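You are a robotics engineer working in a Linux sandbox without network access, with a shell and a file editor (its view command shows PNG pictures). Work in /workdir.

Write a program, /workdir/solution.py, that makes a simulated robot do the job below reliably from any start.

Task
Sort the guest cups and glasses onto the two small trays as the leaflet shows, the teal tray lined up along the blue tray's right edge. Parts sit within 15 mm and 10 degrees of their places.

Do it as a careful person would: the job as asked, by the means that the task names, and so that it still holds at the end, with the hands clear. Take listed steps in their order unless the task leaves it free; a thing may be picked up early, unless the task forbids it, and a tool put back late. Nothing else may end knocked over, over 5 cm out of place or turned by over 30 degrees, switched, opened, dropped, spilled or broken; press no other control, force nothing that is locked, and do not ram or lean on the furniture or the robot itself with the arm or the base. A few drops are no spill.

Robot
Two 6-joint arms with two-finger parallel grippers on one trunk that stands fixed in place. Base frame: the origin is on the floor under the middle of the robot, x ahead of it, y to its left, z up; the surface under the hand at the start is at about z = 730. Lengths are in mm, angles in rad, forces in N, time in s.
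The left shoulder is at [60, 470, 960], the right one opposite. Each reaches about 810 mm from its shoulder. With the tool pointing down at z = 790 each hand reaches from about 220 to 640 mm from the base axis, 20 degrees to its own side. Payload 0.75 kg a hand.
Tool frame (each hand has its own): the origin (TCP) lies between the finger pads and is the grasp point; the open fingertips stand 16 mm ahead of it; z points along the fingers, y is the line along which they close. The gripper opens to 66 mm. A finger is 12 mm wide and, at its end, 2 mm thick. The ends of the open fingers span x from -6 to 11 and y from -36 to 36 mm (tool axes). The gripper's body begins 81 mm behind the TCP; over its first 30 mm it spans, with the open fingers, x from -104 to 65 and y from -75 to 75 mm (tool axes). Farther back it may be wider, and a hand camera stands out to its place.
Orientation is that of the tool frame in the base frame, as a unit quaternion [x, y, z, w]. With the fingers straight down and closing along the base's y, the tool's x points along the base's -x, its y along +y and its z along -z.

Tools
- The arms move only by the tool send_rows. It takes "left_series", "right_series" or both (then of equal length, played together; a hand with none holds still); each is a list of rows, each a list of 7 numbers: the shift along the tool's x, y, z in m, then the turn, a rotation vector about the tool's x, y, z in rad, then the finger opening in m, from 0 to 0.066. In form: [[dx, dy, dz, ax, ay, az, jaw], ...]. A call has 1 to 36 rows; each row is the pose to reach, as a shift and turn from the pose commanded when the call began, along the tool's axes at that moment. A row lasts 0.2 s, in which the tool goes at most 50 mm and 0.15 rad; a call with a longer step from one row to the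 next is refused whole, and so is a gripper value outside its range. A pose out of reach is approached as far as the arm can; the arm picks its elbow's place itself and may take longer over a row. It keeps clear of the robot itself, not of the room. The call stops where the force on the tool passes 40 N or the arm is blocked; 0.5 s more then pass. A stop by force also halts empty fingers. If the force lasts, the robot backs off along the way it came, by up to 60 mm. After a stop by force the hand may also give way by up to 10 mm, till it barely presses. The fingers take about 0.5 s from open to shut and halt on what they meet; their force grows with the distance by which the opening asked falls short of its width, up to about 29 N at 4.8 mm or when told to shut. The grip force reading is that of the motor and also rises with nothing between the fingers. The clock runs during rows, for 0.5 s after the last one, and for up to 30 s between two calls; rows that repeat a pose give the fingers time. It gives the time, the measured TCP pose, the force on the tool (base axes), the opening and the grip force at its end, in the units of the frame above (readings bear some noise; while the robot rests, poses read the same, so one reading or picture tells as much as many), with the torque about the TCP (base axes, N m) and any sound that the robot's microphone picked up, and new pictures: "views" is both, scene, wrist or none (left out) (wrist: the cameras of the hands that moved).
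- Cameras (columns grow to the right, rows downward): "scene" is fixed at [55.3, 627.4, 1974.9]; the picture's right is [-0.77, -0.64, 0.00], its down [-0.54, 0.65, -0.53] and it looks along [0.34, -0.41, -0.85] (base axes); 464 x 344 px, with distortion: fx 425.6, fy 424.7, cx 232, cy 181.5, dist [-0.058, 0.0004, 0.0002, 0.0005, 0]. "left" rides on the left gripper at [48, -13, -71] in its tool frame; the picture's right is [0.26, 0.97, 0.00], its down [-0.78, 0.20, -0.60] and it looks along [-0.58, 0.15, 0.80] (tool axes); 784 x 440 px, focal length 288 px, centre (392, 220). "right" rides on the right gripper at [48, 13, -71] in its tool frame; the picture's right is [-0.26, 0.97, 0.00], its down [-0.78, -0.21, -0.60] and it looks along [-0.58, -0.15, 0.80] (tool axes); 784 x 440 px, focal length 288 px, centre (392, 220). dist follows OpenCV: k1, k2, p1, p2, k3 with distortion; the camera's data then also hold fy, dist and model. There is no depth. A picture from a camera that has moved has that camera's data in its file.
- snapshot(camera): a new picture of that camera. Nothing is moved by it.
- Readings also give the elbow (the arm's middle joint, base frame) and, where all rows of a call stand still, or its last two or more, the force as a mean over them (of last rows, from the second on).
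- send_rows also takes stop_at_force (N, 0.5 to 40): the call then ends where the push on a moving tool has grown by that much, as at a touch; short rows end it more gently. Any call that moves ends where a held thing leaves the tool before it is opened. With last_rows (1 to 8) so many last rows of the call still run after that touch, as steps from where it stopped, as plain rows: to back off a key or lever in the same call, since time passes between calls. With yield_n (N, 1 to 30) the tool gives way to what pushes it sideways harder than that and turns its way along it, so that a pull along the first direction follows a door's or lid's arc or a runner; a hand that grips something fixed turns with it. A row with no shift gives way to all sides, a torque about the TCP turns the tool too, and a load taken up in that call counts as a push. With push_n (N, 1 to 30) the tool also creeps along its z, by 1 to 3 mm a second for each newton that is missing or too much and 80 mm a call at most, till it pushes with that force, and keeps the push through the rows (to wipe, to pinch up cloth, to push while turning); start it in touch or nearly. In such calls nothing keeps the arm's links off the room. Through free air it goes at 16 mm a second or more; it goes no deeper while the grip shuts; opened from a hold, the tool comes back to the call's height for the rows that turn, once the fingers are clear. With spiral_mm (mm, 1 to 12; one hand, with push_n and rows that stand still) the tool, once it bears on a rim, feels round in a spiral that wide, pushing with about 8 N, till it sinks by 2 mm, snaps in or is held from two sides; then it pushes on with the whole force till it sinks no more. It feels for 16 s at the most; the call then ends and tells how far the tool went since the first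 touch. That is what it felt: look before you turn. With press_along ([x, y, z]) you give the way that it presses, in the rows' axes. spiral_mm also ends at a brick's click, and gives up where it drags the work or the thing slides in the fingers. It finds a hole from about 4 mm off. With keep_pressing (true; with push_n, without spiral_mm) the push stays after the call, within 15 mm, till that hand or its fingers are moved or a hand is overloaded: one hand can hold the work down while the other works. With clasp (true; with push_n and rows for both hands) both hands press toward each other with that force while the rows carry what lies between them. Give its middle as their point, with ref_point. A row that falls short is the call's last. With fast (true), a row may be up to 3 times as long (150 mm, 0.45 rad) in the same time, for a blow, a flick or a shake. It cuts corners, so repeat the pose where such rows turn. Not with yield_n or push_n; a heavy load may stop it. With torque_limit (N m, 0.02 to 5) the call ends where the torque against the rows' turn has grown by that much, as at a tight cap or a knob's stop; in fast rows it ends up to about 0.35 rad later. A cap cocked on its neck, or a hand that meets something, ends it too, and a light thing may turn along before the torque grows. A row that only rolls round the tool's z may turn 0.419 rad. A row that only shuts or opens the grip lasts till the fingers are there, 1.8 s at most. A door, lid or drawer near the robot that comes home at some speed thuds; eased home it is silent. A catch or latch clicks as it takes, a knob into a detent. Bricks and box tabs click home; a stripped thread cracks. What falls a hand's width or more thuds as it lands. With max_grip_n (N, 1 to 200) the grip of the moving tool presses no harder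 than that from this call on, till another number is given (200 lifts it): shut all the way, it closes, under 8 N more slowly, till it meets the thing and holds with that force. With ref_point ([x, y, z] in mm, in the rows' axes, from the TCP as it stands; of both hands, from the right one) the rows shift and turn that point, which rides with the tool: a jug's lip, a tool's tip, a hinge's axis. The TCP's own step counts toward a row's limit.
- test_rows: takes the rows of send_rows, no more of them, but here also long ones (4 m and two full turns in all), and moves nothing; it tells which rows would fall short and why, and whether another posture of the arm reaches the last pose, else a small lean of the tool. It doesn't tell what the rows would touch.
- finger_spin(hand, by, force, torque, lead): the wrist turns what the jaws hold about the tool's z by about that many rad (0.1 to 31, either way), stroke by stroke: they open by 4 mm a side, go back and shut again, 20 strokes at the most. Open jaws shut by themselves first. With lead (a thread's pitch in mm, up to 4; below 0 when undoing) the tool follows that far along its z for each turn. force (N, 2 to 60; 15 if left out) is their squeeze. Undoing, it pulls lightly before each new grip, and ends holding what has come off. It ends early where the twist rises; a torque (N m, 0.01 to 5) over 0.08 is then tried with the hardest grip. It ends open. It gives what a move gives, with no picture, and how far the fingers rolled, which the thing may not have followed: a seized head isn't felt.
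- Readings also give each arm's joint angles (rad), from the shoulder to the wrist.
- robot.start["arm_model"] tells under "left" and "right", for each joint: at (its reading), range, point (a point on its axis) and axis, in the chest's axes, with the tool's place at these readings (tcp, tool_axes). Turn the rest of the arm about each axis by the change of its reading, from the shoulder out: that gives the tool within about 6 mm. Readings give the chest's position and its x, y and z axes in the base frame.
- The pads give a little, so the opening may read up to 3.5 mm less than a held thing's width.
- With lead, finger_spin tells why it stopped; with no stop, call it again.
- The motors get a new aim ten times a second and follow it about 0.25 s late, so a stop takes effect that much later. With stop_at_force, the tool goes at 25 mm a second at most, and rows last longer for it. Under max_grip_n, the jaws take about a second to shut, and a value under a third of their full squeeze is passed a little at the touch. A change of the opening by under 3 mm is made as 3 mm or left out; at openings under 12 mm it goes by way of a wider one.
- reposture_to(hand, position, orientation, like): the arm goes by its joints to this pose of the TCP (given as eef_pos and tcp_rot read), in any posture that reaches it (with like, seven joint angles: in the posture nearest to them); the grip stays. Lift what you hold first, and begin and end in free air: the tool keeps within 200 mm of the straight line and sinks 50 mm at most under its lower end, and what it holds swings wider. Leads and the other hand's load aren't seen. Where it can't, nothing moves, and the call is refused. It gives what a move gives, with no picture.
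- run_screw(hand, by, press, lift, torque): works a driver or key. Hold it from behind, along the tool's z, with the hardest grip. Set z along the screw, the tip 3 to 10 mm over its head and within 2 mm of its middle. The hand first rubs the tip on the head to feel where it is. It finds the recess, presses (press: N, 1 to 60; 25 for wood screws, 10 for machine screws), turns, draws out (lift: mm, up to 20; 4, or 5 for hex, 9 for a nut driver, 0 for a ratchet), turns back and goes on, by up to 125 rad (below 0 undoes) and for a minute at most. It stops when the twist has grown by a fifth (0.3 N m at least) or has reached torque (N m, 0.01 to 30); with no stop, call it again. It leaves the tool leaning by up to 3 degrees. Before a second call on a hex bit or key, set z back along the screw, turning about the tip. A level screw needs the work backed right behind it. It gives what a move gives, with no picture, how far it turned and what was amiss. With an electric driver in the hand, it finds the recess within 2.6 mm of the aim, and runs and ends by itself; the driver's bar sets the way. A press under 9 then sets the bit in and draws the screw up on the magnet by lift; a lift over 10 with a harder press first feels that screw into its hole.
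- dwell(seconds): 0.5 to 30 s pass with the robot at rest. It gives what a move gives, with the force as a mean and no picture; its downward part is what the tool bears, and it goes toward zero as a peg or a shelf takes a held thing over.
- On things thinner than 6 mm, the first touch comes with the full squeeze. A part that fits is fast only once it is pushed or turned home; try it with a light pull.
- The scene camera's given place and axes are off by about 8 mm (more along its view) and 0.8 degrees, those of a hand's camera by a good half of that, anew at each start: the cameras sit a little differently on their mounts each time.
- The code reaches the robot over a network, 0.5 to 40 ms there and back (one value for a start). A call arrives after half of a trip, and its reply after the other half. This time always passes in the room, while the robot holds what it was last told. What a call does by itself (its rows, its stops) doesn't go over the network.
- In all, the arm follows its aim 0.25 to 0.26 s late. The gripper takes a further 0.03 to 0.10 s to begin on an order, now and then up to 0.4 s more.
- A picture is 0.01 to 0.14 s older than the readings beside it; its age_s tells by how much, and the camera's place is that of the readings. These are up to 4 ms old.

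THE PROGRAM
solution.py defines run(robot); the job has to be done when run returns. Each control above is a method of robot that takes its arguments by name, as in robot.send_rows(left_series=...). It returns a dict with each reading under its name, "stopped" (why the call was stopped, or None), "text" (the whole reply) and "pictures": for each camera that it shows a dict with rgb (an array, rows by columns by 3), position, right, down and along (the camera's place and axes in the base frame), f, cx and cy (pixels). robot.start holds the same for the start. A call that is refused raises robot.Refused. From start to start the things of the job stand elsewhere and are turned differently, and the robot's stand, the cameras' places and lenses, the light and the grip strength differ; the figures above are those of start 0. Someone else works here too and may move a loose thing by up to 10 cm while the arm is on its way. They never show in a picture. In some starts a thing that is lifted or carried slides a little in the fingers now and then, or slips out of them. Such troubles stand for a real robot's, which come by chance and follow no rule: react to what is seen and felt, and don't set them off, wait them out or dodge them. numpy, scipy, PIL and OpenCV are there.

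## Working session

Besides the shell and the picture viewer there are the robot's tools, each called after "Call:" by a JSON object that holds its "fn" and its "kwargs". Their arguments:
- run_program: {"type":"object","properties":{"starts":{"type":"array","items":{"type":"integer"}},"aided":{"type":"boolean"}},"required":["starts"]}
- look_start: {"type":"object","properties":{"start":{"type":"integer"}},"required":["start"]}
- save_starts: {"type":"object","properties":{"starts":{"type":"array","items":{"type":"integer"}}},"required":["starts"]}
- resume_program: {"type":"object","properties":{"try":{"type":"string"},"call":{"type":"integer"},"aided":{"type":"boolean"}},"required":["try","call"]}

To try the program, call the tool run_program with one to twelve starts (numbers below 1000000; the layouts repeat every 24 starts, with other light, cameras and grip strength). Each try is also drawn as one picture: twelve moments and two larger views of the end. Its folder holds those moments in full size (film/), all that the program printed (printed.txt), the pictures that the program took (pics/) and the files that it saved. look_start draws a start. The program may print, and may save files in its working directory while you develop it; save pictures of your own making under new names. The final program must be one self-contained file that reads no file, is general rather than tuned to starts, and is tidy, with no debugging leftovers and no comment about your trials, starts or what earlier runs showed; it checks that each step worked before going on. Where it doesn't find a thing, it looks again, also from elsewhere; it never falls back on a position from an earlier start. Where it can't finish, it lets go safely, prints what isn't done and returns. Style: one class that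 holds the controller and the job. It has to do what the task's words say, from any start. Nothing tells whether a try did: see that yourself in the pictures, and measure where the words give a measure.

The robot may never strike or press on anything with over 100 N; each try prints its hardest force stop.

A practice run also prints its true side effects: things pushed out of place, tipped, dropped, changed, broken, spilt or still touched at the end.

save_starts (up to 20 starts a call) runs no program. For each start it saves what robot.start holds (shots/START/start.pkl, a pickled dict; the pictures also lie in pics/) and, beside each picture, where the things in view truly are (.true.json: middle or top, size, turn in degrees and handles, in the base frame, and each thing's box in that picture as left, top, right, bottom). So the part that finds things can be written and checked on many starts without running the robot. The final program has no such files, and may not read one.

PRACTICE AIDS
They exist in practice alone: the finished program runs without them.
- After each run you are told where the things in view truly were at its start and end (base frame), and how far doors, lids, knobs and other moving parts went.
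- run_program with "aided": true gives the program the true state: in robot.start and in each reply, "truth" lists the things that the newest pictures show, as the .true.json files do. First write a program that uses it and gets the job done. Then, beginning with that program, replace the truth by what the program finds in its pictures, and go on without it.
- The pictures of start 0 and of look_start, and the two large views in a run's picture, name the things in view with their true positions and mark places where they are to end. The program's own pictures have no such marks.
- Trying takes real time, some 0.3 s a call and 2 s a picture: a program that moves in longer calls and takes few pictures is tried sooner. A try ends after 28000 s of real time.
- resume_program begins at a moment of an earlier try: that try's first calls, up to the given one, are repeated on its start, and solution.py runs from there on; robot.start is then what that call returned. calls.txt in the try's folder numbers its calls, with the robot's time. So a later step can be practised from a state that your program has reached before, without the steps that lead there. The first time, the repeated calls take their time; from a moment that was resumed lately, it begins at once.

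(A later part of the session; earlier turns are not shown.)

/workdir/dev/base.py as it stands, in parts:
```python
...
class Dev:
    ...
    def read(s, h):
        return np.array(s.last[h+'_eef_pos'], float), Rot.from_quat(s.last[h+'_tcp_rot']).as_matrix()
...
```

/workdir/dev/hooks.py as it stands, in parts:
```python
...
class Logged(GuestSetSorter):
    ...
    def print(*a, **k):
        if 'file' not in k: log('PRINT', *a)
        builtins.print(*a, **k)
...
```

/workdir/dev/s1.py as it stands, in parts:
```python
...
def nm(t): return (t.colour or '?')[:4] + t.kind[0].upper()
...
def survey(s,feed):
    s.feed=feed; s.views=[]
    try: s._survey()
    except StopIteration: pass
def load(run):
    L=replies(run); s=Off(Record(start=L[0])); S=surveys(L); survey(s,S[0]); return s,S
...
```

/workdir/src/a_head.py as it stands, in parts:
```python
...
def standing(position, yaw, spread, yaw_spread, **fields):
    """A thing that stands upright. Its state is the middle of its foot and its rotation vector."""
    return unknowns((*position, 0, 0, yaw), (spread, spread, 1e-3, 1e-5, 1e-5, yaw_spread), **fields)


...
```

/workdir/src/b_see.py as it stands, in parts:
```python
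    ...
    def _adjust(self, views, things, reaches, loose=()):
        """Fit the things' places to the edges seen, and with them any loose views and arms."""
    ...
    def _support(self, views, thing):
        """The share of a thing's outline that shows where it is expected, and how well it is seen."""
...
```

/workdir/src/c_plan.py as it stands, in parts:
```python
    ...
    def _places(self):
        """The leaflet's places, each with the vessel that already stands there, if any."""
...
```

```bash
cd /workdir && cat src/c_plan.py src/d_move.py
```

```text
    # ---------------------------------------------------------------- planning

    def _hand_points(self, opening):
        """Points all over the hand, in tool axes."""
        points = []
        for sections in self._finger_sections(opening):
            for lower, upper in zip(sections, sections[1:]):
                corners = np.linspace(lower, upper, 4)
                points += [corners.reshape(-1, 3), (corners[:, 1] + corners[:, 3]) / 2]
        for low, high in HAND_BOXES:
            axes = [np.linspace(a, b, math.ceil((b - a) / 18) + 1) for a, b in zip(low, high)]
            box = np.stack(np.meshgrid(*axes), axis=-1).reshape(-1, 3)
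            points.append(box[((box == low) | (box == high)).any(1)])
        return np.vstack(points)

    def _in_reach(self, arm, poses):
        """Whether the arm can hold its tool in these poses, off the base and with elbow and wrist still bent."""
        rear = poses[..., 0, 3] - 100 * poses[..., 0, 2] - 45 * np.abs(poses[..., 0, 1])
        ahead = rear + 0.8 * (poses[..., 2, 3] - TABLE_Z) > NEAREST_X
        poses = np.linalg.inv(self._stand(arm, arm.state)) @ poses
        pointing = poses[..., :3, 2]
        wrist = poses[..., :3, 3] - HAND_LENGTH * pointing - arm.shoulder
        span, out = np.linalg.norm(wrist, axis=-1), np.linalg.norm(wrist[..., :2], axis=-1)
        slope, bend = np.arcsin(wrist[..., 2] / span), np.arccos(np.minimum(span / ARM_LENGTH, 1))
        pitch = np.arctan2(pointing[..., 2], (pointing[..., :2] * wrist[..., :2]).sum(-1) / out)
        return (ahead & (bend > 0.2) & (out > 180) & (slope + bend + arm.state[1] > LOWEST_UPPER_ARM)
                & (np.abs(slope - bend - pitch - 1.15) < 0.9))

    @staticmethod
    def _room_to(vessel, points):
        """The gap that each set of points leaves to a vessel, on their way straight down."""
        aside = np.linalg.norm(points[..., :2] - vessel.state[:2], axis=-1) - vessel.shape.radius
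        return np.maximum(aside, points[..., 2] - vessel.state[2] - vessel.shape.height).min(-1)

    def _room_to_fixtures(self, points):
        """The gap that each set of points leaves to the leaflet's board and to the workplace's sides."""
        local = apply(np.linalg.inv(pose_of(self.board) @ frame(turn=(0, BOARD_LEAN, 0))), points)
        board = np.maximum(np.maximum(-local[..., 0], np.abs(local[..., 1]) - BOARD_SIZE[1] / 2),
                           local[..., 2] - BOARD_SIZE[0]) - 6
        return np.minimum(board, self.half_width - np.abs(points[..., 1])).min(-1)

    @staticmethod
    def _outside(tray_pose, points):
        """How far points lie outside a tray's outline, seen from above."""
        beyond = np.abs(apply(np.linalg.inv(tray_pose), points)[..., :2]) - np.divide(TRAY_SIZE, 2) + TRAY_CORNER
        return np.linalg.norm(np.maximum(beyond, 0), axis=-1) + np.minimum(beyond.max(-1), 0) - TRAY_CORNER

    def _places(self):
        """The leaflet's places, each with the vessel that already stands there, if any."""
        places = []
        for tray, kind, colour, ahead, left in PLAN:
            place = self._site(self.trays[tray], (ahead, left, TRAY_FLOOR), kind)
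            place.colour = colour
            place.vessel = next((vessel for vessel in self.vessels if self._suits(vessel, place)
                                 and math.dist(vessel.state[:2], place.state[:2]) < PLACE_TOLERANCE), None)
            places.append(place)
        return places

    @staticmethod
    def _site(tray, spot, kind):
        """A spot for a vessel, given in a tray's frame or, with no tray, on the table."""
        return Record(tray=tray, spot=spot, kind=kind, shape=SHAPES[kind],
                      state=apply(pose_of(tray), spot) if tray else np.array(spot))

    @staticmethod
    def _suits(vessel, place):
        return (vessel.kind, vessel.colour) == (place.kind, place.colour)

    def _free_spots(self, keep_clear=()):
        """Roomy spots on the table before the trays, the most central first."""
        x, y = np.meshgrid(np.arange(295.0, 420, 20), np.arange(-440.0, 441, 20))
        spots = np.column_stack([x.ravel(), y.ravel(), np.full(x.size, TABLE_Z)])
        for pose in [pose_of(tray) for tray in self.trays.values()] + list(keep_clear):
            spots = spots[self._outside(pose, spots) > 45]
        for vessel in self.vessels:
            spots = spots[np.linalg.norm(spots[:, :2] - vessel.state[:2], axis=1) > 100]
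        return spots[np.argsort(np.abs(spots[:, 1]) + spots[:, 0])]

    def _grips_at(self, site, others):
        """For every tilt and azimuth of the hand at a site: its cost by arm, and its gap to nearby others."""
        poses = np.array([[grip_pose(site, azimuth, tilt) for azimuth in AZIMUTHS] for tilt in TILTS])
        points = self._hand_points(site.shape.opening) @ np.swapaxes(poses[..., :3, :3], -1, -2)
        points += poses[..., None, :3, 3]
        raised = poses.copy()
        raised[..., 2, 3] += CARRY_HEIGHT
        cost = self._squeeze(self._room_to_fixtures(points)) + GRIPS[:, 3:]
        costs = []
        for arm in self.arms:
            bearing = math.atan2(*(site.state[:2] - arm.shoulder[:2])[::-1])
            reached = self._in_reach(arm, poses) & self._in_reach(arm, raised)
            costs.append(cost + 0.1 * (AZIMUTHS - bearing) ** 2 + BLOCKED * ~reached)
        points = points[..., points[..., 2].min((0, 1)) < TABLE_Z + SHAPES["tall"].height + 25, :]
        gaps = {}
        for key, other in others.items():
            distance = math.dist(site.state[:2], other.state[:2])
            if other is not site and distance < 200:
                gaps[key] = np.minimum(self._room_to(other, points), distance - site.shape.radius - other.shape.radius)
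        return np.array(costs), gaps

    @staticmethod
    def _squeeze(gap):
        """The cost of passing something this closely."""
        return (np.maximum(14 - gap, 0) / 5) ** 2 + BLOCKED * (gap < 2)

    def _grip_costs(self, grips, present):
        costs, gaps = grips
        return costs + self._squeeze(np.min([gaps[key] for key in present] + [np.full(costs.shape[1:], 99.0)], axis=0))

    def _best_transfer(self, vessel, sites):
        """The cheapest way to take a vessel to one of these sites right now, or None if all are blocked."""
        others = {k: other for k, other in enumerate(self.vessels) if other is not vessel}
        take, *puts = (self._grip_costs(grips, grips[1])
                       for grips in (self._grips_at(site, others) for site in (vessel, *sites)))
        totals = np.array([take[..., None] + put[..., None, :] for put in puts])
        for index in np.argsort(totals, axis=None)[:min((totals < BLOCKED).sum(), 200)]:
            site, arm, tilt, first, second = np.unravel_index(index, totals.shape)
            way = Record(site=sites[site], arm=self.arms[arm], tilt=TILTS[tilt], take=AZIMUTHS[first], put=AZIMUTHS[second])
            ends = (nudged(grip_pose(*end, way.tilt), (0, 0, CARRY_HEIGHT))
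                    for end in ((vessel, way.take), (way.site, way.put)))
            if self._in_reach(way.arm, np.array(self._between(*ends, 20, 0.1))).all():
                return way
        return None

    def _order(self):
        """Vessels and their places in an order that leaves the hand room, each with the spot
        on the table where it changes hands or grips on the way, if it has to."""
        places = self._places()
        things = dict(enumerate(self.vessels + [place for place in places if not place.vessel]))
        waiting = frozenset(k for k, vessel in enumerate(self.vessels)
                            if not any(place.vessel is vessel for place in places))
        empty = frozenset(things) - frozenset(range(len(self.vessels)))
        stopovers = [self._site(None, spot, "cup") for spot in self._free_spots()[:1]]
        grips = {k: self._grips_at(things[k], things) for k in waiting | empty}
        grips.update({-1: self._grips_at(site, things) for site in stopovers})

        @functools.cache
        def handling(key, present):
            return self._grip_costs(grips[key], present).min(2)

        def transfer(vessel, place, present):
            take, put, *rest = (handling(key, (present - {vessel}).intersection(grips[key][1]))
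                                for key in (vessel, place, -1) if key in grips)
            return min([((take + put).min(), False)]
                       + [((take + stop).min() + (stop + put).min() + STOPOVER_COST, True) for stop in rest])

        def outlook(left, present):
            """The least that the remaining transfers can cost."""
            vessels, vacant = sorted(left), sorted(empty - present)
            costs = np.array([[transfer(v, p, present - left)[0] if self._suits(things[v], things[p]) else 9 * BLOCKED
                               for p in vacant] for v in vessels]).reshape(len(vessels), len(vacant))
            return costs[linear_sum_assignment(costs)].sum()

        beam = {frozenset(range(len(self.vessels))): (0.0, [])}
        for _ in waiting:
            grown = {}
            for present, (cost, steps) in beam.items():
                for vessel, place in itertools.product(present & waiting, empty - present):
                    if self._suits(things[vessel], things[place]):
                        extra, stops = transfer(vessel, place, present)
                        after = present - {vessel} | {place}
                        if after not in grown or cost + extra < grown[after][0]:
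                            step = (things[vessel], things[place], stopovers[0] if stops else None)
                            grown[after] = (cost + extra, steps + [step])
            ranked = sorted(grown, key=lambda after: grown[after][0] + outlook(after & waiting, after))
            beam = {after: grown[after] for after in ranked[:10]} or beam
        return next(iter(beam.values()))[1]

    # ---------------------------------------------------------------- moving

    @staticmethod
    def _between(start, goal, step, turn_step):
        """Evenly spaced poses from after the start up to the goal."""
        shift, turn = goal[:3, 3] - start[:3, 3], rotation_vector(goal @ np.linalg.inv(start))
        count = math.ceil(max(np.linalg.norm(shift) / step, np.linalg.norm(turn) / turn_step, 1))
        return [nudged(start, shift * k / count, turn * k / count) for k in range(1, count + 1)]

    def _anchor(self, arm):
        """Command the pose that the arm stands in, so that later rows start from a known pose."""
        position, orientation, joints = (self.reply[arm.name + key] for key in ("_eef_pos", "_tcp_rot", "_joint angles"))
        arm.command = self._reading(arm).pose
        with contextlib.suppress(self.robot.Refused):
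            self.reply = self.robot.reposture_to(hand=arm.name, position=position, orientation=orientation, like=joints)

    def _route(self, arm, goals, step):
        """What to command so that the tool truly passes through the goals, despite the joints' friction."""
        joints, aims = self._reading(arm).joints, []
        for start, goal in zip([self._tool(arm), *goals], goals):
            for pose in self._between(start, goal, step, max(step, 15) / 300):
                before, joints = joints, self._joints_for(arm, pose, joints)
                load = math.dist(apply(pose, (0, 0, -HAND_LENGTH))[:2], arm.shoulder[:2]) / 500
                resting = joints - JOINT_SAG * load - arm.lag
                push = np.clip((joints - before) / 0.002, -1, 1)
                aims.append(resting + JOINT_FRICTION * (0.4 + 0.6 * load) * push)
        aims = np.clip([*aims, aims[-1], aims[-1], resting], arm.range[0] + 0.003, arm.range[1] - 0.003)
        return Record(arm=arm, commands=[self._chain(arm, aim)[0] for aim in aims], joints=joints, push=push)

    def _play(self, routes, free=True, **options):
        """Play the arms' routes together; in free air, learn from where they end.

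        Raises RuntimeError if an arm stops short."""
        rows = [[pose for start, goal in zip([route.arm.command, *route.commands], route.commands)
                 for pose in self._between(start, goal, 49, 0.147)] for route in routes]
        length = max(map(len, rows))
        for first in range(0, length, 36):
            last, series = min(first + 36, length), {}
            for route, poses in zip(routes, rows):
                poses = [poses[min(k, len(poses) - 1)] for k in range(first, last)]
                series[route.arm.name + "_series"] = [
                    np.r_[step[:3, 3] / 1000, rotation_vector(step), route.arm.jaw / 1000].tolist()
                    for step in np.linalg.inv(route.arm.command) @ np.array(poses)]
                route.arm.command = poses[-1]
            self.reply = self.robot.send_rows(**series, **(options if last == length else {}))
            if self.reply["stopped"] or "out of reach" in self.reply["text"]:
                reason = self.reply["stopped"] or "out of reach"
                for route in routes:
                    self._anchor(route.arm)
                raise RuntimeError(f"the arm stopped short: {reason}")
        for route in routes if free else ():
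            miss = self._reading(route.arm).joints - route.joints
            route.arm.lag = np.clip(route.arm.lag + 0.5 * miss, -0.025, 0.025)

    def _move(self, arm, *goals, step=FAST, **options):
        self._play([self._route(arm, goals, step)], **options)

    def _settle(self, arm, goal, tolerance=(3.0, 1.5, 3.0)):
        """Close in on a pose until the readings agree with it along each of the tool's axes."""
        for _ in range(3):
            if (np.abs((np.linalg.inv(goal) @ self._tool(arm))[:3, 3]) > tolerance).any():
                self._move(arm, goal, step=SLOW)

    def _grip(self, arm, opening, **options):
        """Open or shut the fingers in place, and return their opening."""
        arm.jaw = opening
        self._play([Record(arm=arm, commands=[arm.command] * 3)], free=False, **options)
        return self._reading(arm).width

    def _way_to(self, arm, goal):
        """Poses that take the hand, and what it holds, up over the vessels and clear of the board to a goal."""
        start = self._tool(arm)
        hand = self._hand_points(OPEN)
        if arm.held:
            hand = np.vstack([hand, apply(arm.held.in_hand, ring(arm.held.shape.radius, 0, 12))])
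        obstacles = [vessel for vessel in self.vessels if vessel is not arm.held]
        best = (-np.inf,)
        for back, height in itertools.product((0, 50, 100), np.arange(TABLE_Z + 45, TABLE_Z + 235, 10)):
            ends = [nudged(pose, (0, 0, max(height - pose[2, 3], 0))) for pose in (start, goal)]
            limit = max(start[0, 3], goal[0, 3]) - back
            inner = [nudged(pose, (min(limit - pose[0, 3], 0), 0, 0)) for pose in ends]
            corners = [ends[0], *inner, ends[1]] if back else ends
            poses = [pose for a, b in zip(corners, corners[1:]) for pose in self._between(a, b, 20, 0.2)]
            points = np.array([apply(pose, hand) for pose in [corners[0], *poses]])
            low = points[points[..., 2] < TABLE_Z + 140]
            fixtures = self._room_to_fixtures(points)
            room = min(points[..., 2].min() - TABLE_Z - TRAY_LIP,
                       fixtures.min() + max(HEADROOM + 1 - min(fixtures[[0, -1]]), 0),
                       *(self._room_to(vessel, low) for vessel in obstacles if len(low)))
            if not self._in_reach(arm, np.array(poses)).all():
                room = min(room, 5) - 1
            if room > best[0]:
                best = (room, corners)
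            if room >= HEADROOM:
                break
        return [*best[1], goal]

    def _rest(self, arm):
        """Take a hand back to its own side, well above the table."""
        goal = tool_pose((REST[0], arm.side * REST[1], REST[2]), 0, 0)
        if math.dist(self._tool(arm)[:3, 3], goal[:3, 3]) > 30:
            self._move(arm, *self._way_to(arm, goal))

    def _tour(self, stations):
        """Take both hands through mirrored stations, and return their pictures."""
        views = []
        for x, y, z, azimuth, tilt in stations:
            goals = [tool_pose((x, y * arm.side, z), math.radians(azimuth * arm.side), math.radians(tilt))
                     for arm in self.arms]
            self._play([self._route(arm, [goal], FAST) for arm, goal in zip(self.arms, goals)], views="wrist")
            views += [self._new_view(arm) for arm in self.arms]
        return views
```

```bash
cd /workdir && cat src/e_job.py; cat dev/hooks.py; cat dev/s1.py; cat dev/rep.sh; cat dev/sub.py
```

```text
    # ---------------------------------------------------------------- keeping track

    def _survey(self):
        """Look over the whole table, and again from elsewhere if a vessel is not accounted for."""
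        known, views = self.vessels, []
        for arm in self.arms:
            arm.jaw, arm.offset = OPEN, np.zeros(3)
        for shift in ((0, 0, 0, 0, 0), (-35, 30, 15, 20, 6)):
            views += self._tour(np.add(SURVEY, shift))
            for arm in self.arms:
                if arm.white is None:
                    self._calibrate_camera(arm, [view for view in views if view.arm is arm])
            self.vessels = []
            self.trays = {name: self._find_tray(views, name) for name in TRAY_HUES}
            trays = list(self.trays.values())
            self._adjust(views, trays, (45, 30, 16, 8, 4, 3), views + self.arms)
            self._find_vessels(views)
            self._adjust(views, trays + self.vessels, (5, 3, 3), views + self.arms)
            self._name_colours(views, known)
            if len(self.vessels) == len(PLAN):
                break
        if min(self._support(views, tray)[0] for tray in trays) < 0.3:
            raise RuntimeError("the two trays were not found")
        if self.board is None:
            self.board = self._find_board(views)
            self._adjust(views, [self.board], (20, 10, 5, 3))
            self.half_width = max(abs(thing.state[1]) for thing in trays + self.vessels) + 90
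        for thing in trays + self.vessels:
            self._remember(thing, thing.state[:3], thing.state[5], 1.0)

    @staticmethod
    def _remember(thing, position, yaw, spread):
        """Take this as a thing's place from now on, known to within the spread."""
        vars(thing).update(vars(standing(position, yaw, spread, spread / 200 if thing.kind == "tray" else 1e-5)))

    def _observe(self, views, needed, reaches=(10, 5, 3)):
        """Bring the known places in line with new pictures.

        Raises LookupError if a thing does not show where it was; for the needed ones a doubt is enough."""
        things = [thing for thing in [*self.trays.values(), *self.vessels]
                  if not any(thing is arm.held for arm in self.arms) and self._support(views, thing)[1] > 0.1]
        self._adjust(views, things, reaches, views)
        for thing in things:
            support, seen = self._support(views, thing)
            if (0.3 - support) * min(seen, 1) > (0.03 if any(thing is other for other in needed) else 0.1):
                raise LookupError(f"the {thing.colour} {thing.kind} is not where it was")

    def _look(self, arm, goals, needed, step=FAST):
        """Move and look: at what the hand holds, at the things around, and so at where the hand is."""
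        self._move(arm, *goals, step=step, views="wrist")
        view = self._new_view(arm)
        if arm.held:
            self._check_hold(view)
        self._observe([view], needed)
        arm.offset = view.state[:3] + np.cross(view.state[3:], self._tool(arm)[:3, 3] - view.pose[:3, 3])

    def _check_hold(self, view):
        """Measure how far the held vessel has slid in the fingers, and hide it in the view."""
        vessel, shape = view.arm.held, view.arm.held.shape
        tool = self._true_pose(view.arm, view.reading, view.arm.state)
        fits = []
        for slid in (0, -3, 3, 6, 9, 12, 15):
            pose = tool @ vessel.in_hand @ frame((0, 0, -slid))
            fit = unknowns((*pose[:3, 3], *np.cross((0, 0, 1), pose[:3, 2])), (1, 1, 2, 0.015, 0.015, 1e-3),
                           kind=vessel.kind, shape=shape)
            self._adjust([view], [fit], (6, 3))
            fits.append((self._support([view], fit)[0] - 0.2 * bool(slid), fit))
        support, fit = max(fits, key=lambda pair: pair[0])
        vessel.fit = fit
        if support > 0.4:
            vessel.in_hand = np.linalg.inv(tool) @ pose_of(fit)
        self._hide(view, [apply(vessel.in_hand, np.vstack([ring(shape.foot + 2, -2, 16),
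                                                           ring(shape.radius + 2, shape.height + 2, 16)]))])

    # ---------------------------------------------------------------- the vessels

    def _take_turn(self, arm):
        for other in self.arms:
            if other is not arm:
                self._rest(other)

    def _pick(self, arm, vessel, azimuth, tilt):
        def above(height):
            return nudged(grip_pose(vessel, azimuth, tilt), (0, 0, height))

        arm.jaw = vessel.shape.opening
        self._look(arm, self._way_to(arm, approach(vessel, azimuth, tilt)[0]), [vessel])
        self._look(arm, [approach(vessel, azimuth, tilt)[1], above(HOVER)], [vessel], step=15)
        self._settle(arm, above(HOVER))
        self._move(arm, above(0), step=SLOW)
        self._settle(arm, above(0), (3.5, 2.5, 3.5))
        width = self._grip(arm, 0, max_grip_n=GRIP_FORCE)
        if not -10 < width - 2 * vessel.shape.radius < 2:
            raise LookupError(f"the fingers did not close on the {vessel.colour} {vessel.kind}")
        vessel.taken_at = self._tool(arm)
        vessel.in_hand = np.linalg.inv(vessel.taken_at) @ pose_of(vessel)
        vessel.in_hand[1, 3] = 0
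        arm.held = vessel

    def _put(self, arm, site, azimuth, tilt):
        vessel = arm.held

        def above(height):
            """The tool's pose with the vessel upright, this high over the site."""
            pose = tool_pose((0, 0, 0), azimuth, tilt)
            pose = nudged(pose, 0, np.cross((pose @ vessel.in_hand)[:3, 2], (0, 0, 1)))
            spot = self._site(site.tray, site.spot, vessel.kind).state
            return nudged(pose, spot + (0, 0, height) - (pose @ vessel.in_hand)[:3, 3])

        needed = [site.tray] if site.tray else []
        self._look(arm, [nudged(self._tool(arm), (0, 0, 25))], [], step=SLOW)
        self._look(arm, self._way_to(arm, above(10))[:-1], needed, step=20)
        self._look(arm, [above(10)], needed, step=12)
        self._settle(arm, above(10), (3.5, 3.0, 3.5))
        self._move(arm, above(-1), step=4, free=False)
        foot = (self._tool(arm) @ vessel.in_hand)[:3, 3]
        self._grip(arm, vessel.shape.opening)
        arm.held = None
        self._remember(vessel, (*foot[:2], site.state[2]), 0, 2.0)
        self._move(arm, nudged(self._tool(arm), (0, 0, HOVER)), step=SLOW)
        self._look(arm, approach(vessel, azimuth, tilt)[::-1], [vessel])
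        self._remember(vessel, vessel.state[:3], 0, 1.0)

    def _transfer(self, vessel, sites):
        """Take a vessel to the handiest of these sites. Returns False if there is no room for that."""
        way = self._best_transfer(vessel, sites)
        if way:
            self._take_turn(way.arm)
            self._pick(way.arm, vessel, way.take, way.tilt)
            self._put(way.arm, way.site, way.put, way.tilt)
        return bool(way)

    def _set_aside(self, vessel, keep_clear=()):
        return self._transfer(vessel, [self._site(None, spot, vessel.kind) for spot in self._free_spots(keep_clear)[:60:6]])

    # ---------------------------------------------------------------- the trays

    def _tray_goal(self):
        return pose_of(self.trays["blue"]) @ frame((0, -TRAY_PITCH, 0))

    def _tray_misfit(self):
        """How far the teal tray's worst corner is from its place."""
        corners = rounded_box(TRAY_SIZE, TRAY_CORNER, 0)
        return np.linalg.norm(apply(pose_of(self.trays["teal"]), corners) - apply(self._tray_goal(), corners), axis=1).max()

    def _tray_path(self):
        """Poses that take the teal tray to its place without brushing the blue one."""
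        start, goal = pose_of(self.trays["teal"]), self._tray_goal()
        outline = rounded_box(TRAY_SIZE, TRAY_CORNER, 0)
        for aside in (0, 10, 20, 35, 50, 70):
            via = goal @ frame((0, -aside, 0))
            path = [start, *self._between(start, via, 5, 0.02), *self._between(via, goal, 5, 0.02)]
            gaps = [self._outside(pose_of(self.trays["blue"]), apply(pose, outline)).min() for pose in path]
            if min(gaps) > min(gaps[0], gaps[-1]) - 1.5:
                break
        return path

    @staticmethod
    def _pinches():
        """The tool's poses, in a tray's frame, with the fingers round one of its walls; the handiest first."""
        ahead, aside = np.divide(TRAY_SIZE, 2) - 5.5
        steps = (0, -30, 30, -60, 60, -80, 80)
        walls = [[(-ahead, along, math.pi / 2) for along in steps], [(ahead, along, math.pi / 2) for along in steps],
                 [(along, -aside, 0) for along in steps], [(along, aside, 0) for along in steps]]
        return [tool_pose((x, y, TRAY_FLOOR + 19), azimuth, 0) for wall in walls for x, y, azimuth in wall]

    def _best_slide(self, arm, aboard):
        """The pinch with most room that takes the teal tray farthest, and the vessel that it passes closest."""
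        hand, path, slides = self._hand_points(PINCH_OPENING), np.array(self._tray_path()), []
        for pinch in self._pinches():
            poses = path @ pinch
            points = np.array([apply(pose, hand) for pose in poses])
            tips = points[:, points[0, :, 2] < TABLE_Z + TRAY_LIP + 5]
            free = (self._in_reach(arm, poses) & self._in_reach(arm, frame((0, 0, 130)) @ poses)
                    & (self._outside(pose_of(self.trays["blue"]), tips).min(1) > 2) & (self._room_to_fixtures(points) > 5))
            length = np.argmin([*free, False])
            if length >= min(len(path), 10):
                gaps = [self._room_to(vessel, points[0]) if any(vessel is other for other in aboard) else
                        min(self._room_to(vessel, points[:length]).min(),
                            *(self._outside(pose, vessel.state[:3]) - vessel.shape.radius for pose in path[:length]))
                        for vessel in self.vessels]
                slides.append(Record(pinch=pinch, path=path[:length], gap=min(gaps), nearest=self.vessels[np.argmin(gaps)]))
        if not slides:
            raise RuntimeError("the teal tray is out of reach")
        return max(slides, key=lambda slide: (min(slide.gap, 7), len(slide.path)))

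    def _line_up(self):
        """Pinch a wall of the teal tray and slide it toward its place, or first clear its way."""
        arm, teal = self.arms[1], self.trays["teal"]
        aboard = [vessel for vessel in self.vessels if self._outside(pose_of(teal), vessel.state[:3]) < 0]
        slide = self._best_slide(arm, aboard)
        if slide.gap < 5:
            path = self._tray_path()
            if not self._set_aside(slide.nearest, path + [pose @ frame((-50, 0, 0)) for pose in path]):
                raise RuntimeError(f"the {slide.nearest.colour} {slide.nearest.kind} is in the teal tray's way")
            return
        self._take_turn(arm)
        arm.jaw, pinch = PINCH_OPENING, slide.pinch
        self._look(arm, self._way_to(arm, nudged(pose_of(teal) @ pinch, (0, 0, 130))), [teal])
        self._look(arm, [nudged(pose_of(teal) @ pinch, (0, 0, 35))], [teal], step=15)
        self._move(arm, pose_of(teal) @ pinch, step=SLOW)
        self._settle(arm, pose_of(teal) @ pinch, (4.0, 3.0, 1.5))
        if not 5 < self._grip(arm, 0, max_grip_n=200) < 18:
            raise LookupError("the fingers did not close on the teal tray's wall")
        pinch = pinch @ frame((np.linalg.inv(pose_of(teal) @ pinch) @ self._tool(arm))[:3, 3] * (1, 0, 1))
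        self._move(arm, *slide.path[1:] @ pinch, step=SLOW, free=False)
        self._settle(arm, slide.path[-1] @ pinch, (1.5, 1.5, 3.0))
        self._grip(arm, PINCH_OPENING)
        self._move(arm, nudged(self._tool(arm), (0, 0, 130)), step=12)
        moved = slide.path[-1] @ np.linalg.inv(pose_of(teal))
        for thing in [teal, *aboard]:
            self._remember(thing, apply(moved, thing.state[:3]), thing.state[5] + rotation_vector(moved)[2], 8.0)
        arm.jaw = OPEN
        self._observe(self._tour(TRAY_STATIONS), self.trays.values(), (20, 10, 5, 3))
        for thing in [teal, *aboard]:
            self._remember(thing, thing.state[:3], thing.state[5], 1.0)

    # ---------------------------------------------------------------- the job

    def _let_go(self, arm):
        """Put back what the fingers still hold, and take the hand clear."""
        vessel, pinching = arm.held, arm.jaw < PINCH_OPENING and not arm.held
        with contextlib.suppress(RuntimeError):
            if vessel and self._reading(arm).width > 20:
                home = nudged(vessel.taken_at, vessel.state[:3] - (vessel.taken_at @ vessel.in_hand)[:3, 3])
                self._move(arm, *self._way_to(arm, nudged(home, (0, 0, 10))), step=15)
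                self._move(arm, home, step=4, free=False)
        arm.held = None
        with contextlib.suppress(RuntimeError):
            if arm.jaw < PINCH_OPENING:
                self._grip(arm, PINCH_OPENING if pinching and self._reading(arm).width < 20 else OPEN)
            if self._tool(arm)[2, 3] < TABLE_Z + 140:
                self._move(arm, nudged(self._tool(arm), (0, 0, TABLE_Z + 150 - self._tool(arm)[2, 3])), step=12)
                self._anchor(arm)
            self._rest(arm)

    def _next_step(self):
        """Do the next thing that the job needs. Returns False when there is none."""
        loaded = any(place.vessel and place.tray.colour == "teal" for place in self._places())
        if self._tray_misfit() > (12 if loaded or self.slides > 3 else 8):
            self.slides += 1
            self._line_up()
            return True
        for vessel, place, stopover in self._order():
            if self._transfer(vessel, [self._site(stopover.tray, stopover.spot, vessel.kind) if stopover else place]):
                return True
        return False

    def sort(self):
        for arm in self.arms:
            self._anchor(arm)
        for _ in range(8):
            try:
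                self._survey()
                steps = 0
                while steps < 30 and self._next_step():
                    steps += 1
                if not steps:
                    break
            except (LookupError, RuntimeError) as trouble:
                print(f"Looking again: {trouble}")
            for arm in self.arms:
                self._let_go(arm)
        for arm in self.arms:
            self._let_go(arm)


import pickle, sys, time, traceback
np.set_printoptions(suppress=True, linewidth=200)
def log(*a):
    with open('out.txt', 'a') as f: print(*a, file=f)
def nm(t): return (t.colour or '?')[:4] + t.kind[0].upper() + ('y' if t.kind == 'tray' else '')
RESUME = None
class Recorder:
    def __init__(s, robot):
        s.r = robot; s.start = robot.start; s.Refused = robot.Refused; s.n = 0
        s.old = []
        if RESUME:
            with open('/workdir/runs/%s/log.pkl' % RESUME[0], 'rb') as f: s.old = [pickle.load(f) for _ in range(RESUME[1]+1)]
            s.start = s.old.pop(0)
        s.f = open('log.pkl', 'wb'); pickle.dump(dict(s.start), s.f)
    def __getattr__(s, name):
        def call(**kw):
            rep = s.old.pop(0) if s.old else getattr(s.r, name)(**kw); s.n += 1
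            if name == 'send_rows': s.last = ' '.join(l for l in rep['text'].split('\n') if not l.startswith(('left_', 'right_', 't:', 'chest', 'left joints', 'right joints')))
            if 'sound' in rep['text'] or 'heard' in rep['text']: log('  #%d SOUND' % s.n, s.last[:300])
            pickle.dump(dict(rep, call=name, args=kw), s.f); s.f.flush()
            return rep
        return call
class Logged(GuestSetSorter):
    def _play(self, routes, free=True, **kw):
        sag = [r.arm.lag.copy() for r in routes]; q0 = [self._reading(r.arm).joints for r in routes]
        try: super()._play(routes, free, **kw)
        except RuntimeError as e:
            log('  #%d STOP' % self.robot.n, e, '|', self.robot.last[:300]); raise
        with open('lag.txt', 'a') as f:
            for r, s, q in zip(routes, sag, q0):
                if free: print(self.robot.n, r.arm.side, int(bool(r.arm.held)), *np.r_[q, r.joints, self._reading(r.arm).joints, s, r.push].round(4), file=f)
    def _move(self, arm, *goals, **kw):
        super()._move(arm, *goals, **kw)
        T = self._tool(arm); g = goals[-1]
        log('  #%d t%.0f %s' % (self.robot.n, self.reply['t'], arm.name[0]), g[:3, 3].round().astype(int), 'err', (T[:3, 3]-g[:3, 3]).round(1), np.degrees(rotation_vector(T@np.linalg.inv(g))).round(1),
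            'F', np.round(self.reply[arm.name+'_force']).astype(int), 'w', self._reading(arm).width)
    def _grip(self, arm, opening, **kw):
        self.before_grip = self._tool(arm); w = super()._grip(arm, opening, **kw)
        log('  #%d grip' % self.robot.n, opening, '->', w, self.reply[arm.name+'_grasp_force'], self._tool(arm)[:3, 3].round(1))
        return w
    def _observe(self, views, needed, *a):
        things = [t for t in [*self.trays.values(), *self.vessels] if not any(t is arm.held for arm in self.arms)]; old = [t.state.copy() for t in things]
        try: super()._observe(views, needed, *a)
        finally:
            o = []
            for t, p in zip(things, old):
                su, se = self._support(views, t); d = np.linalg.norm(t.state[:2]-p[:2])
                if any(t is n for n in needed) or se > .25 and (su < .4 or d > 2.5): o.append('%s%s %.2f/%.2f d%.1f' % ('*'*any(t is n for n in needed), nm(t), su, se, d))
            log('     see', views[0].state[:3].round(1), np.degrees(views[0].state[3:]).round(1), ' '.join(o))
    def _check_hold(self, view):
        v = view.arm.held; old = v.in_hand.copy(); op = view.open.copy()
        super()._check_hold(view)
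        op, view.open = view.open, op; su = self._support([view], v.fit); view.open = op
        top = lambda P: apply(P, (0, 0, v.shape.height))
        log('     hold %.2f/%.2f' % su, 'rim', top(v.in_hand).round(1), 'd', (top(v.in_hand)-top(old)).round(1), 'dturn', np.degrees(np.cross(old[:3, 2], v.in_hand[:3, 2])).round(1))
    def _survey(self):
        t0 = time.process_time()
        try: super()._survey()
        finally:
            log('SURVEY #%d' % self.robot.n, len(self.vessels), '%.0fs' % (time.process_time()-t0), [(t.state[[0, 1, 5]]*[1, 1, 57.3]).round(1).tolist() for t in [*self.trays.values(), self.board] if t])
            log('   ', ' '.join('%s(%d,%d)%.2f' % (nm(v), *v.state[:2], v.rating) for v in self.vessels))
    def _pick(self, arm, v, az, tilt):
        log('PICK #%d' % self.robot.n, nm(v), v.state[:2].round(1), arm.name, 'az %.0f tilt %.0f' % (np.degrees(az), np.degrees(tilt))); super()._pick(arm, v, az, tilt)
    def _put(self, arm, site, az, tilt):
        v = arm.held; log('PUT #%d' % self.robot.n, site.state[:2].round(1), 'az %.0f' % np.degrees(az)); super()._put(arm, site, az, tilt)
        log('PLACED', nm(v), (v.state[:2]-self._site(site.tray, site.spot, v.kind).state[:2]).round(1))
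    def _line_up(self):
        log('TRAY #%d misfit %.1f' % (self.robot.n, self._tray_misfit())); super()._line_up(); P = np.linalg.inv(pose_of(self.trays['teal'])); H = P@getattr(self, 'before_grip', P); G = P@self._tray_goal(); log('TRAYDONE misfit %.1f' % self._tray_misfit(), 'hold', H[:3, 3].round(1), 'goal', G[:2, 3].round(1), np.degrees(G[1, 0]).round(1))
    def _let_go(self, arm):
        if sys.exc_info()[1] is not None: log('TROUBLE', sys.exc_info()[1])
        super()._let_go(arm)
def run(robot):
    import builtins
    global print
    t0 = time.time()
    def print(*a, **k):
        if 'file' not in k: log('PRINT', *a)
        builtins.print(*a, **k)
    s = Logged(Recorder(robot))
    try: s.sort()
    except Exception: log(traceback.format_exc()); raise
    G = np.linalg.inv(s._tray_goal())@pose_of(s.trays['teal'])
    errs = [min([math.dist(v.state[:2], p.state[:2]) for v in s.vessels if s._suits(v, p)]+[999]) for p in s._places()]
    log('END real %.0f s, t %.0f, n %d' % (time.time()-t0, s.reply['t'], s.robot.n), 'tray', G[:2, 3].round(1), '%.1f' % np.degrees(G[1, 0]), 'errs', np.sort(errs)[::-1][:4].round(1))
def warm(robot, old):
    """dev: a sorter calibrated from an earlier log, going on live from robot.start"""
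    global RESUME
    RESUME = (old, 11); r = Recorder(robot); s = Logged(r)
    for arm in s.arms: s._anchor(arm)
    s._survey(); s.reply = robot.start
    for arm in s.arms: arm.lag[:] = 0; s._anchor(arm)
    return s
"""offline: re-run the last survey of a run without prior knowledge"""
import sys,re; sys.path.insert(0,'/workdir/dev')
from tools import *
exec(''.join(open('/workdir/src/'+f).read() for f in ('a_head.py','b_see.py','c_plan.py','d_move.py','e_job.py')))
np.set_printoptions(suppress=True,linewidth=200,precision=2)
def nm(t): return (t.colour or '?')[:4] + t.kind[0].upper()
class Off(GuestSetSorter):
    def _tour(s,stations):
        views=[]
        for r in s.feed[:len(stations)]:
            s.reply=r; views+=[s._new_view(a) for a in s.arms]
        s.feed=s.feed[len(stations):]; s.views+=views
        if not views: raise StopIteration
        return views
def surveys(L):
    out=[]; cur=[]
    for r in L[1:]+[{}]:
        if len(r.get('pictures') or {})==2: cur.append(r)
        elif cur and (r.get('pictures') or not r):
            if len(cur)>=9: out.append(cur[len(cur)%9:])
            cur=[]
    return out
def survey(s,feed):
    s.feed=feed; s.views=[]
    try: s._survey()
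    except StopIteration: pass
def load(run):
    L=replies(run); s=Off(Record(start=L[0])); S=surveys(L); survey(s,S[0]); return s,S
if __name__=='__main__':
  for run in sys.argv[1:]:
    s,S=load(run); s.vessels=[]; survey(s,S[-1])
    print(run,len(s.vessels),len(s.views),' '.join('%s%.2f'%(nm(v),v.rating) for v in s.vessels))
    for p in s._places():
        if not p.vessel:
            v=standing(p.state,0,4,1e-5,kind=p.kind,shape=p.shape,colour=p.colour); s._adjust(s.views,[v],(8,5,3)); sp,sc=s._rim_map(s.views,p.kind)
            print('   missing',nm(p),p.state.round(),v.state[:2].round(),s._support(s.views,v),sc[np.linalg.norm(sp-v.state[:2],axis=2)<4].max(),s._colour_of(s.views,v),[(nm(o),o.state[:2].round()) for o in s.vessels if math.dist(o.state[:2],p.state[:2])<45])
#!/bin/sh
# rep.sh NNN : compact report of a batch
cd /workdir
for d in runs/$1_*; do echo "== $d"; grep -E "^SURVEY|^TRAYDONE|^PRINT|STOP|SOUND|^END|Traceback|Error" $d/out.txt | sed -E 's/^(SURVEY #[0-9]+ [0-9]+ [0-9]+s).*/\1/' | cut -c1-230 | tr '\n' ';'; echo
python3 - $d <<'P'
import sys,re,numpy as np
for l in open(sys.argv[1]+'/out.txt'):
    m=re.match(r'PICK (#\d+ \w+).*tilt (\S+)',l)
    if m: who=m[1]+' t'+m[2]
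    if l.strip().startswith('hold'):
        n=[float(x) for x in re.findall(r'-?\d+\.?\d*',l)]
        if np.linalg.norm(n[5:8])>4: print('   slide',who,n[:2],n[5:])
    if l.startswith('PLACED'):
        n=[float(x) for x in re.findall(r'-?\d+\.?\d*',l)]
        if np.linalg.norm(n)>6: print('   off',who,n)
P
done
A,B,C,D,E=['/workdir/src/'+x for x in ('a_head.py','b_see.py','c_plan.py','d_move.py','e_job.py')]
def sub(f,a,b):
    s=open(f).read(); assert s.count(a)==1,(f,s.count(a),a); open(f,'w').write(s.replace(a,b))
def block(f,a,b,new):
    s=open(f).read(); i=s.index(a); j=s.index(b,i+1) if b else len(s); open(f,'w').write(s[:i]+new+s[j:])
```

```bash
cd /workdir && export OMP_NUM_THREADS=1 && ls runs | tr '\n' ' ' && python3 - <<'P'
import re,glob,collections,numpy as np
R=collections.defaultdict(list)
for f in glob.glob('/workdir/runs/01[12]_*/out.txt'):
    L=open(f).read().split('\n')
    first=True
    for i,l in enumerate(L):
        if l.startswith('SURVEY'):
            for m in re.finditer(r'(\w+)\((-?\d+),(-?\d+)\)(\d\.\d+)',L[i+1]):
                R[(first,m[1])].append(float(m[4]))
            first=False
for k in sorted(R): print(k,len(R[k]),np.percentile(R[k],[0,10,50]).round(2))
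P
grep -n -B3 "^PRINT" runs/01[12]_*/out.txt | grep -E "PICK|PRINT|TRAY" | cut -c1-170
```

```text
002_start1 004_start0 005_start0 006_start25 006_start26 006_start28 006_start32 006_start34 006_start36 006_start42 006_start47 007_start25 008_start25 009_start25 009_start26 009_start27 009_start28 010_start26 011_start26 011_start30 011_start39 011_start44 011_start52 011_start60 011_start66 011_start71 012_start37 012_start39 012_start45 012_start49 012_start51 012_start52 012_start53 012_start55 012_start57 012_start58 013_start39 014_start39 (False, 'blacC') 24 [0.51 0.56 0.64]
(False, 'blueC') 24 [0.49 0.52 0.58]
(False, 'blueD') 48 [0.53 0.62 0.7 ]
(False, 'cleaT') 72 [0.45 0.52 0.64]
(False, 'greeC') 24 [0.54 0.57 0.62]
(False, 'greeD') 48 [0.48 0.55 0.67]
(False, 'greyC') 24 [0.55 0.57 0.64]
(False, 'oranD') 22 [0.52 0.58 0.67]
(False, 'pinkC') 23 [0.34 0.38 0.46]
(False, 'pinkD') 48 [0.5  0.54 0.68]
(False, 'yellC') 24 [0.45 0.52 0.56]
(True, 'blacC') 18 [0.55 0.57 0.63]
(True, 'blueC') 18 [0.54 0.58 0.63]
(True, 'blueD') 36 [0.51 0.62 0.74]
(True, 'cleaT') 54 [0.58 0.65 0.74]
(True, 'greeC') 18 [0.55 0.57 0.62]
(True, 'greeD') 36 [0.59 0.62 0.75]
(True, 'greyC') 18 [0.59 0.62 0.66]
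(True, 'oranD') 18 [0.44 0.52 0.7 ]
(True, 'pinkC') 18 [0.53 0.53 0.59]
(True, 'pinkD') 36 [0.66 0.74 0.81]
(True, 'yellC') 18 [0.52 0.56 0.62]
runs/011_start39/out.txt:152:PRINT Looking again: the arm stopped short: stopped in row 9 (right hand): the held thing left the tool; the commanded pose is now the measur
runs/011_start44/out.txt:222:PRINT Looking again: the blue dimpled is not where it was
runs/011_start52/out.txt:25:PRINT Looking again: the pink dimpled is not where it was
runs/011_start71/out.txt:74:PRINT Looking again: the pink dimpled is not where it was
runs/012_start51/out.txt:24:PRINT Looking again: the teal tray is not where it was
runs/012_start58/out.txt:144:PRINT Looking again: the grey cup is not where it was
```

```bash
cd /workdir && export OMP_NUM_THREADS=1 && cat > dev/s2.py <<'P'
"""offline: support of true / false positions in surveys"""
import sys; sys.path.insert(0,'/workdir/dev')
from s1 import *
import copy
def sup(s,views,things):
    s.vessels=[standing(t.state[:3],0,4,1e-5,kind=t.kind,shape=t.shape,colour=t.colour) for t in things]; out=[]
    for v in s.vessels: s._adjust(views,[v],(8,5,3))
    return [(round(s._support(views,v)[0],2),nm(v)) for v in s.vessels]
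for run in sys.argv[1:]:
    s,S=load(run); first=copy.deepcopy(s.vessels); v0=s.views; s.vessels=[]; survey(s,S[-1]); v1=s.views[:18]; P=s._places()
    a=sorted(sup(s,v1,P))[:3]; b=sorted(sup(s,v1,first))[-2:]; c=sorted(sup(s,v0,P))[-2:]; d=sorted(sup(s,v0,first))[:2]
    f=lambda l:' '.join('%s%.2f'%(n,x) for x,n in l)
    print(run,'true',f(a),'|',f(d),' false',f(b),'|',f(c))
P
nproc; for r in 012_start51 012_start37 012_start45 012_start53 012_start57 011_start44; do python3 dev/s2.py $r & done; wait
```

```text
1
012_start45 true blacC0.69 yellC0.70 blueC0.71 | yellC0.72 greyC0.73  false cleaT0.05 greeD0.05 | cleaT0.09 greeD0.13
012_start37 true yellC0.61 pinkC0.65 blueC0.73 | greyC0.75 greeC0.79  false greeD0.04 pinkC0.10 | blueD0.08 greeD0.11
011_start44 true blueC0.57 yellC0.58 blacC0.60 | greyC0.63 yellC0.64  false greeD0.05 pinkC0.05 | blacC0.06 greeD0.07
012_start57 true pinkC0.59 yellC0.61 blueC0.68 | greyC0.68 blueC0.69  false cleaT0.02 greeD0.05 | greeD0.08 cleaT0.10
012_start53 true pinkC0.59 yellC0.62 blueC0.68 | greyC0.67 blueC0.73  false greeD0.05 cleaT0.07 | oranD0.07 cleaT0.12
012_start51 true yellC0.54 pinkC0.55 blacC0.68 | yellC0.61 blueC0.62  false cleaT0.06 pinkC0.11 | cleaT0.08 cleaT0.08
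```

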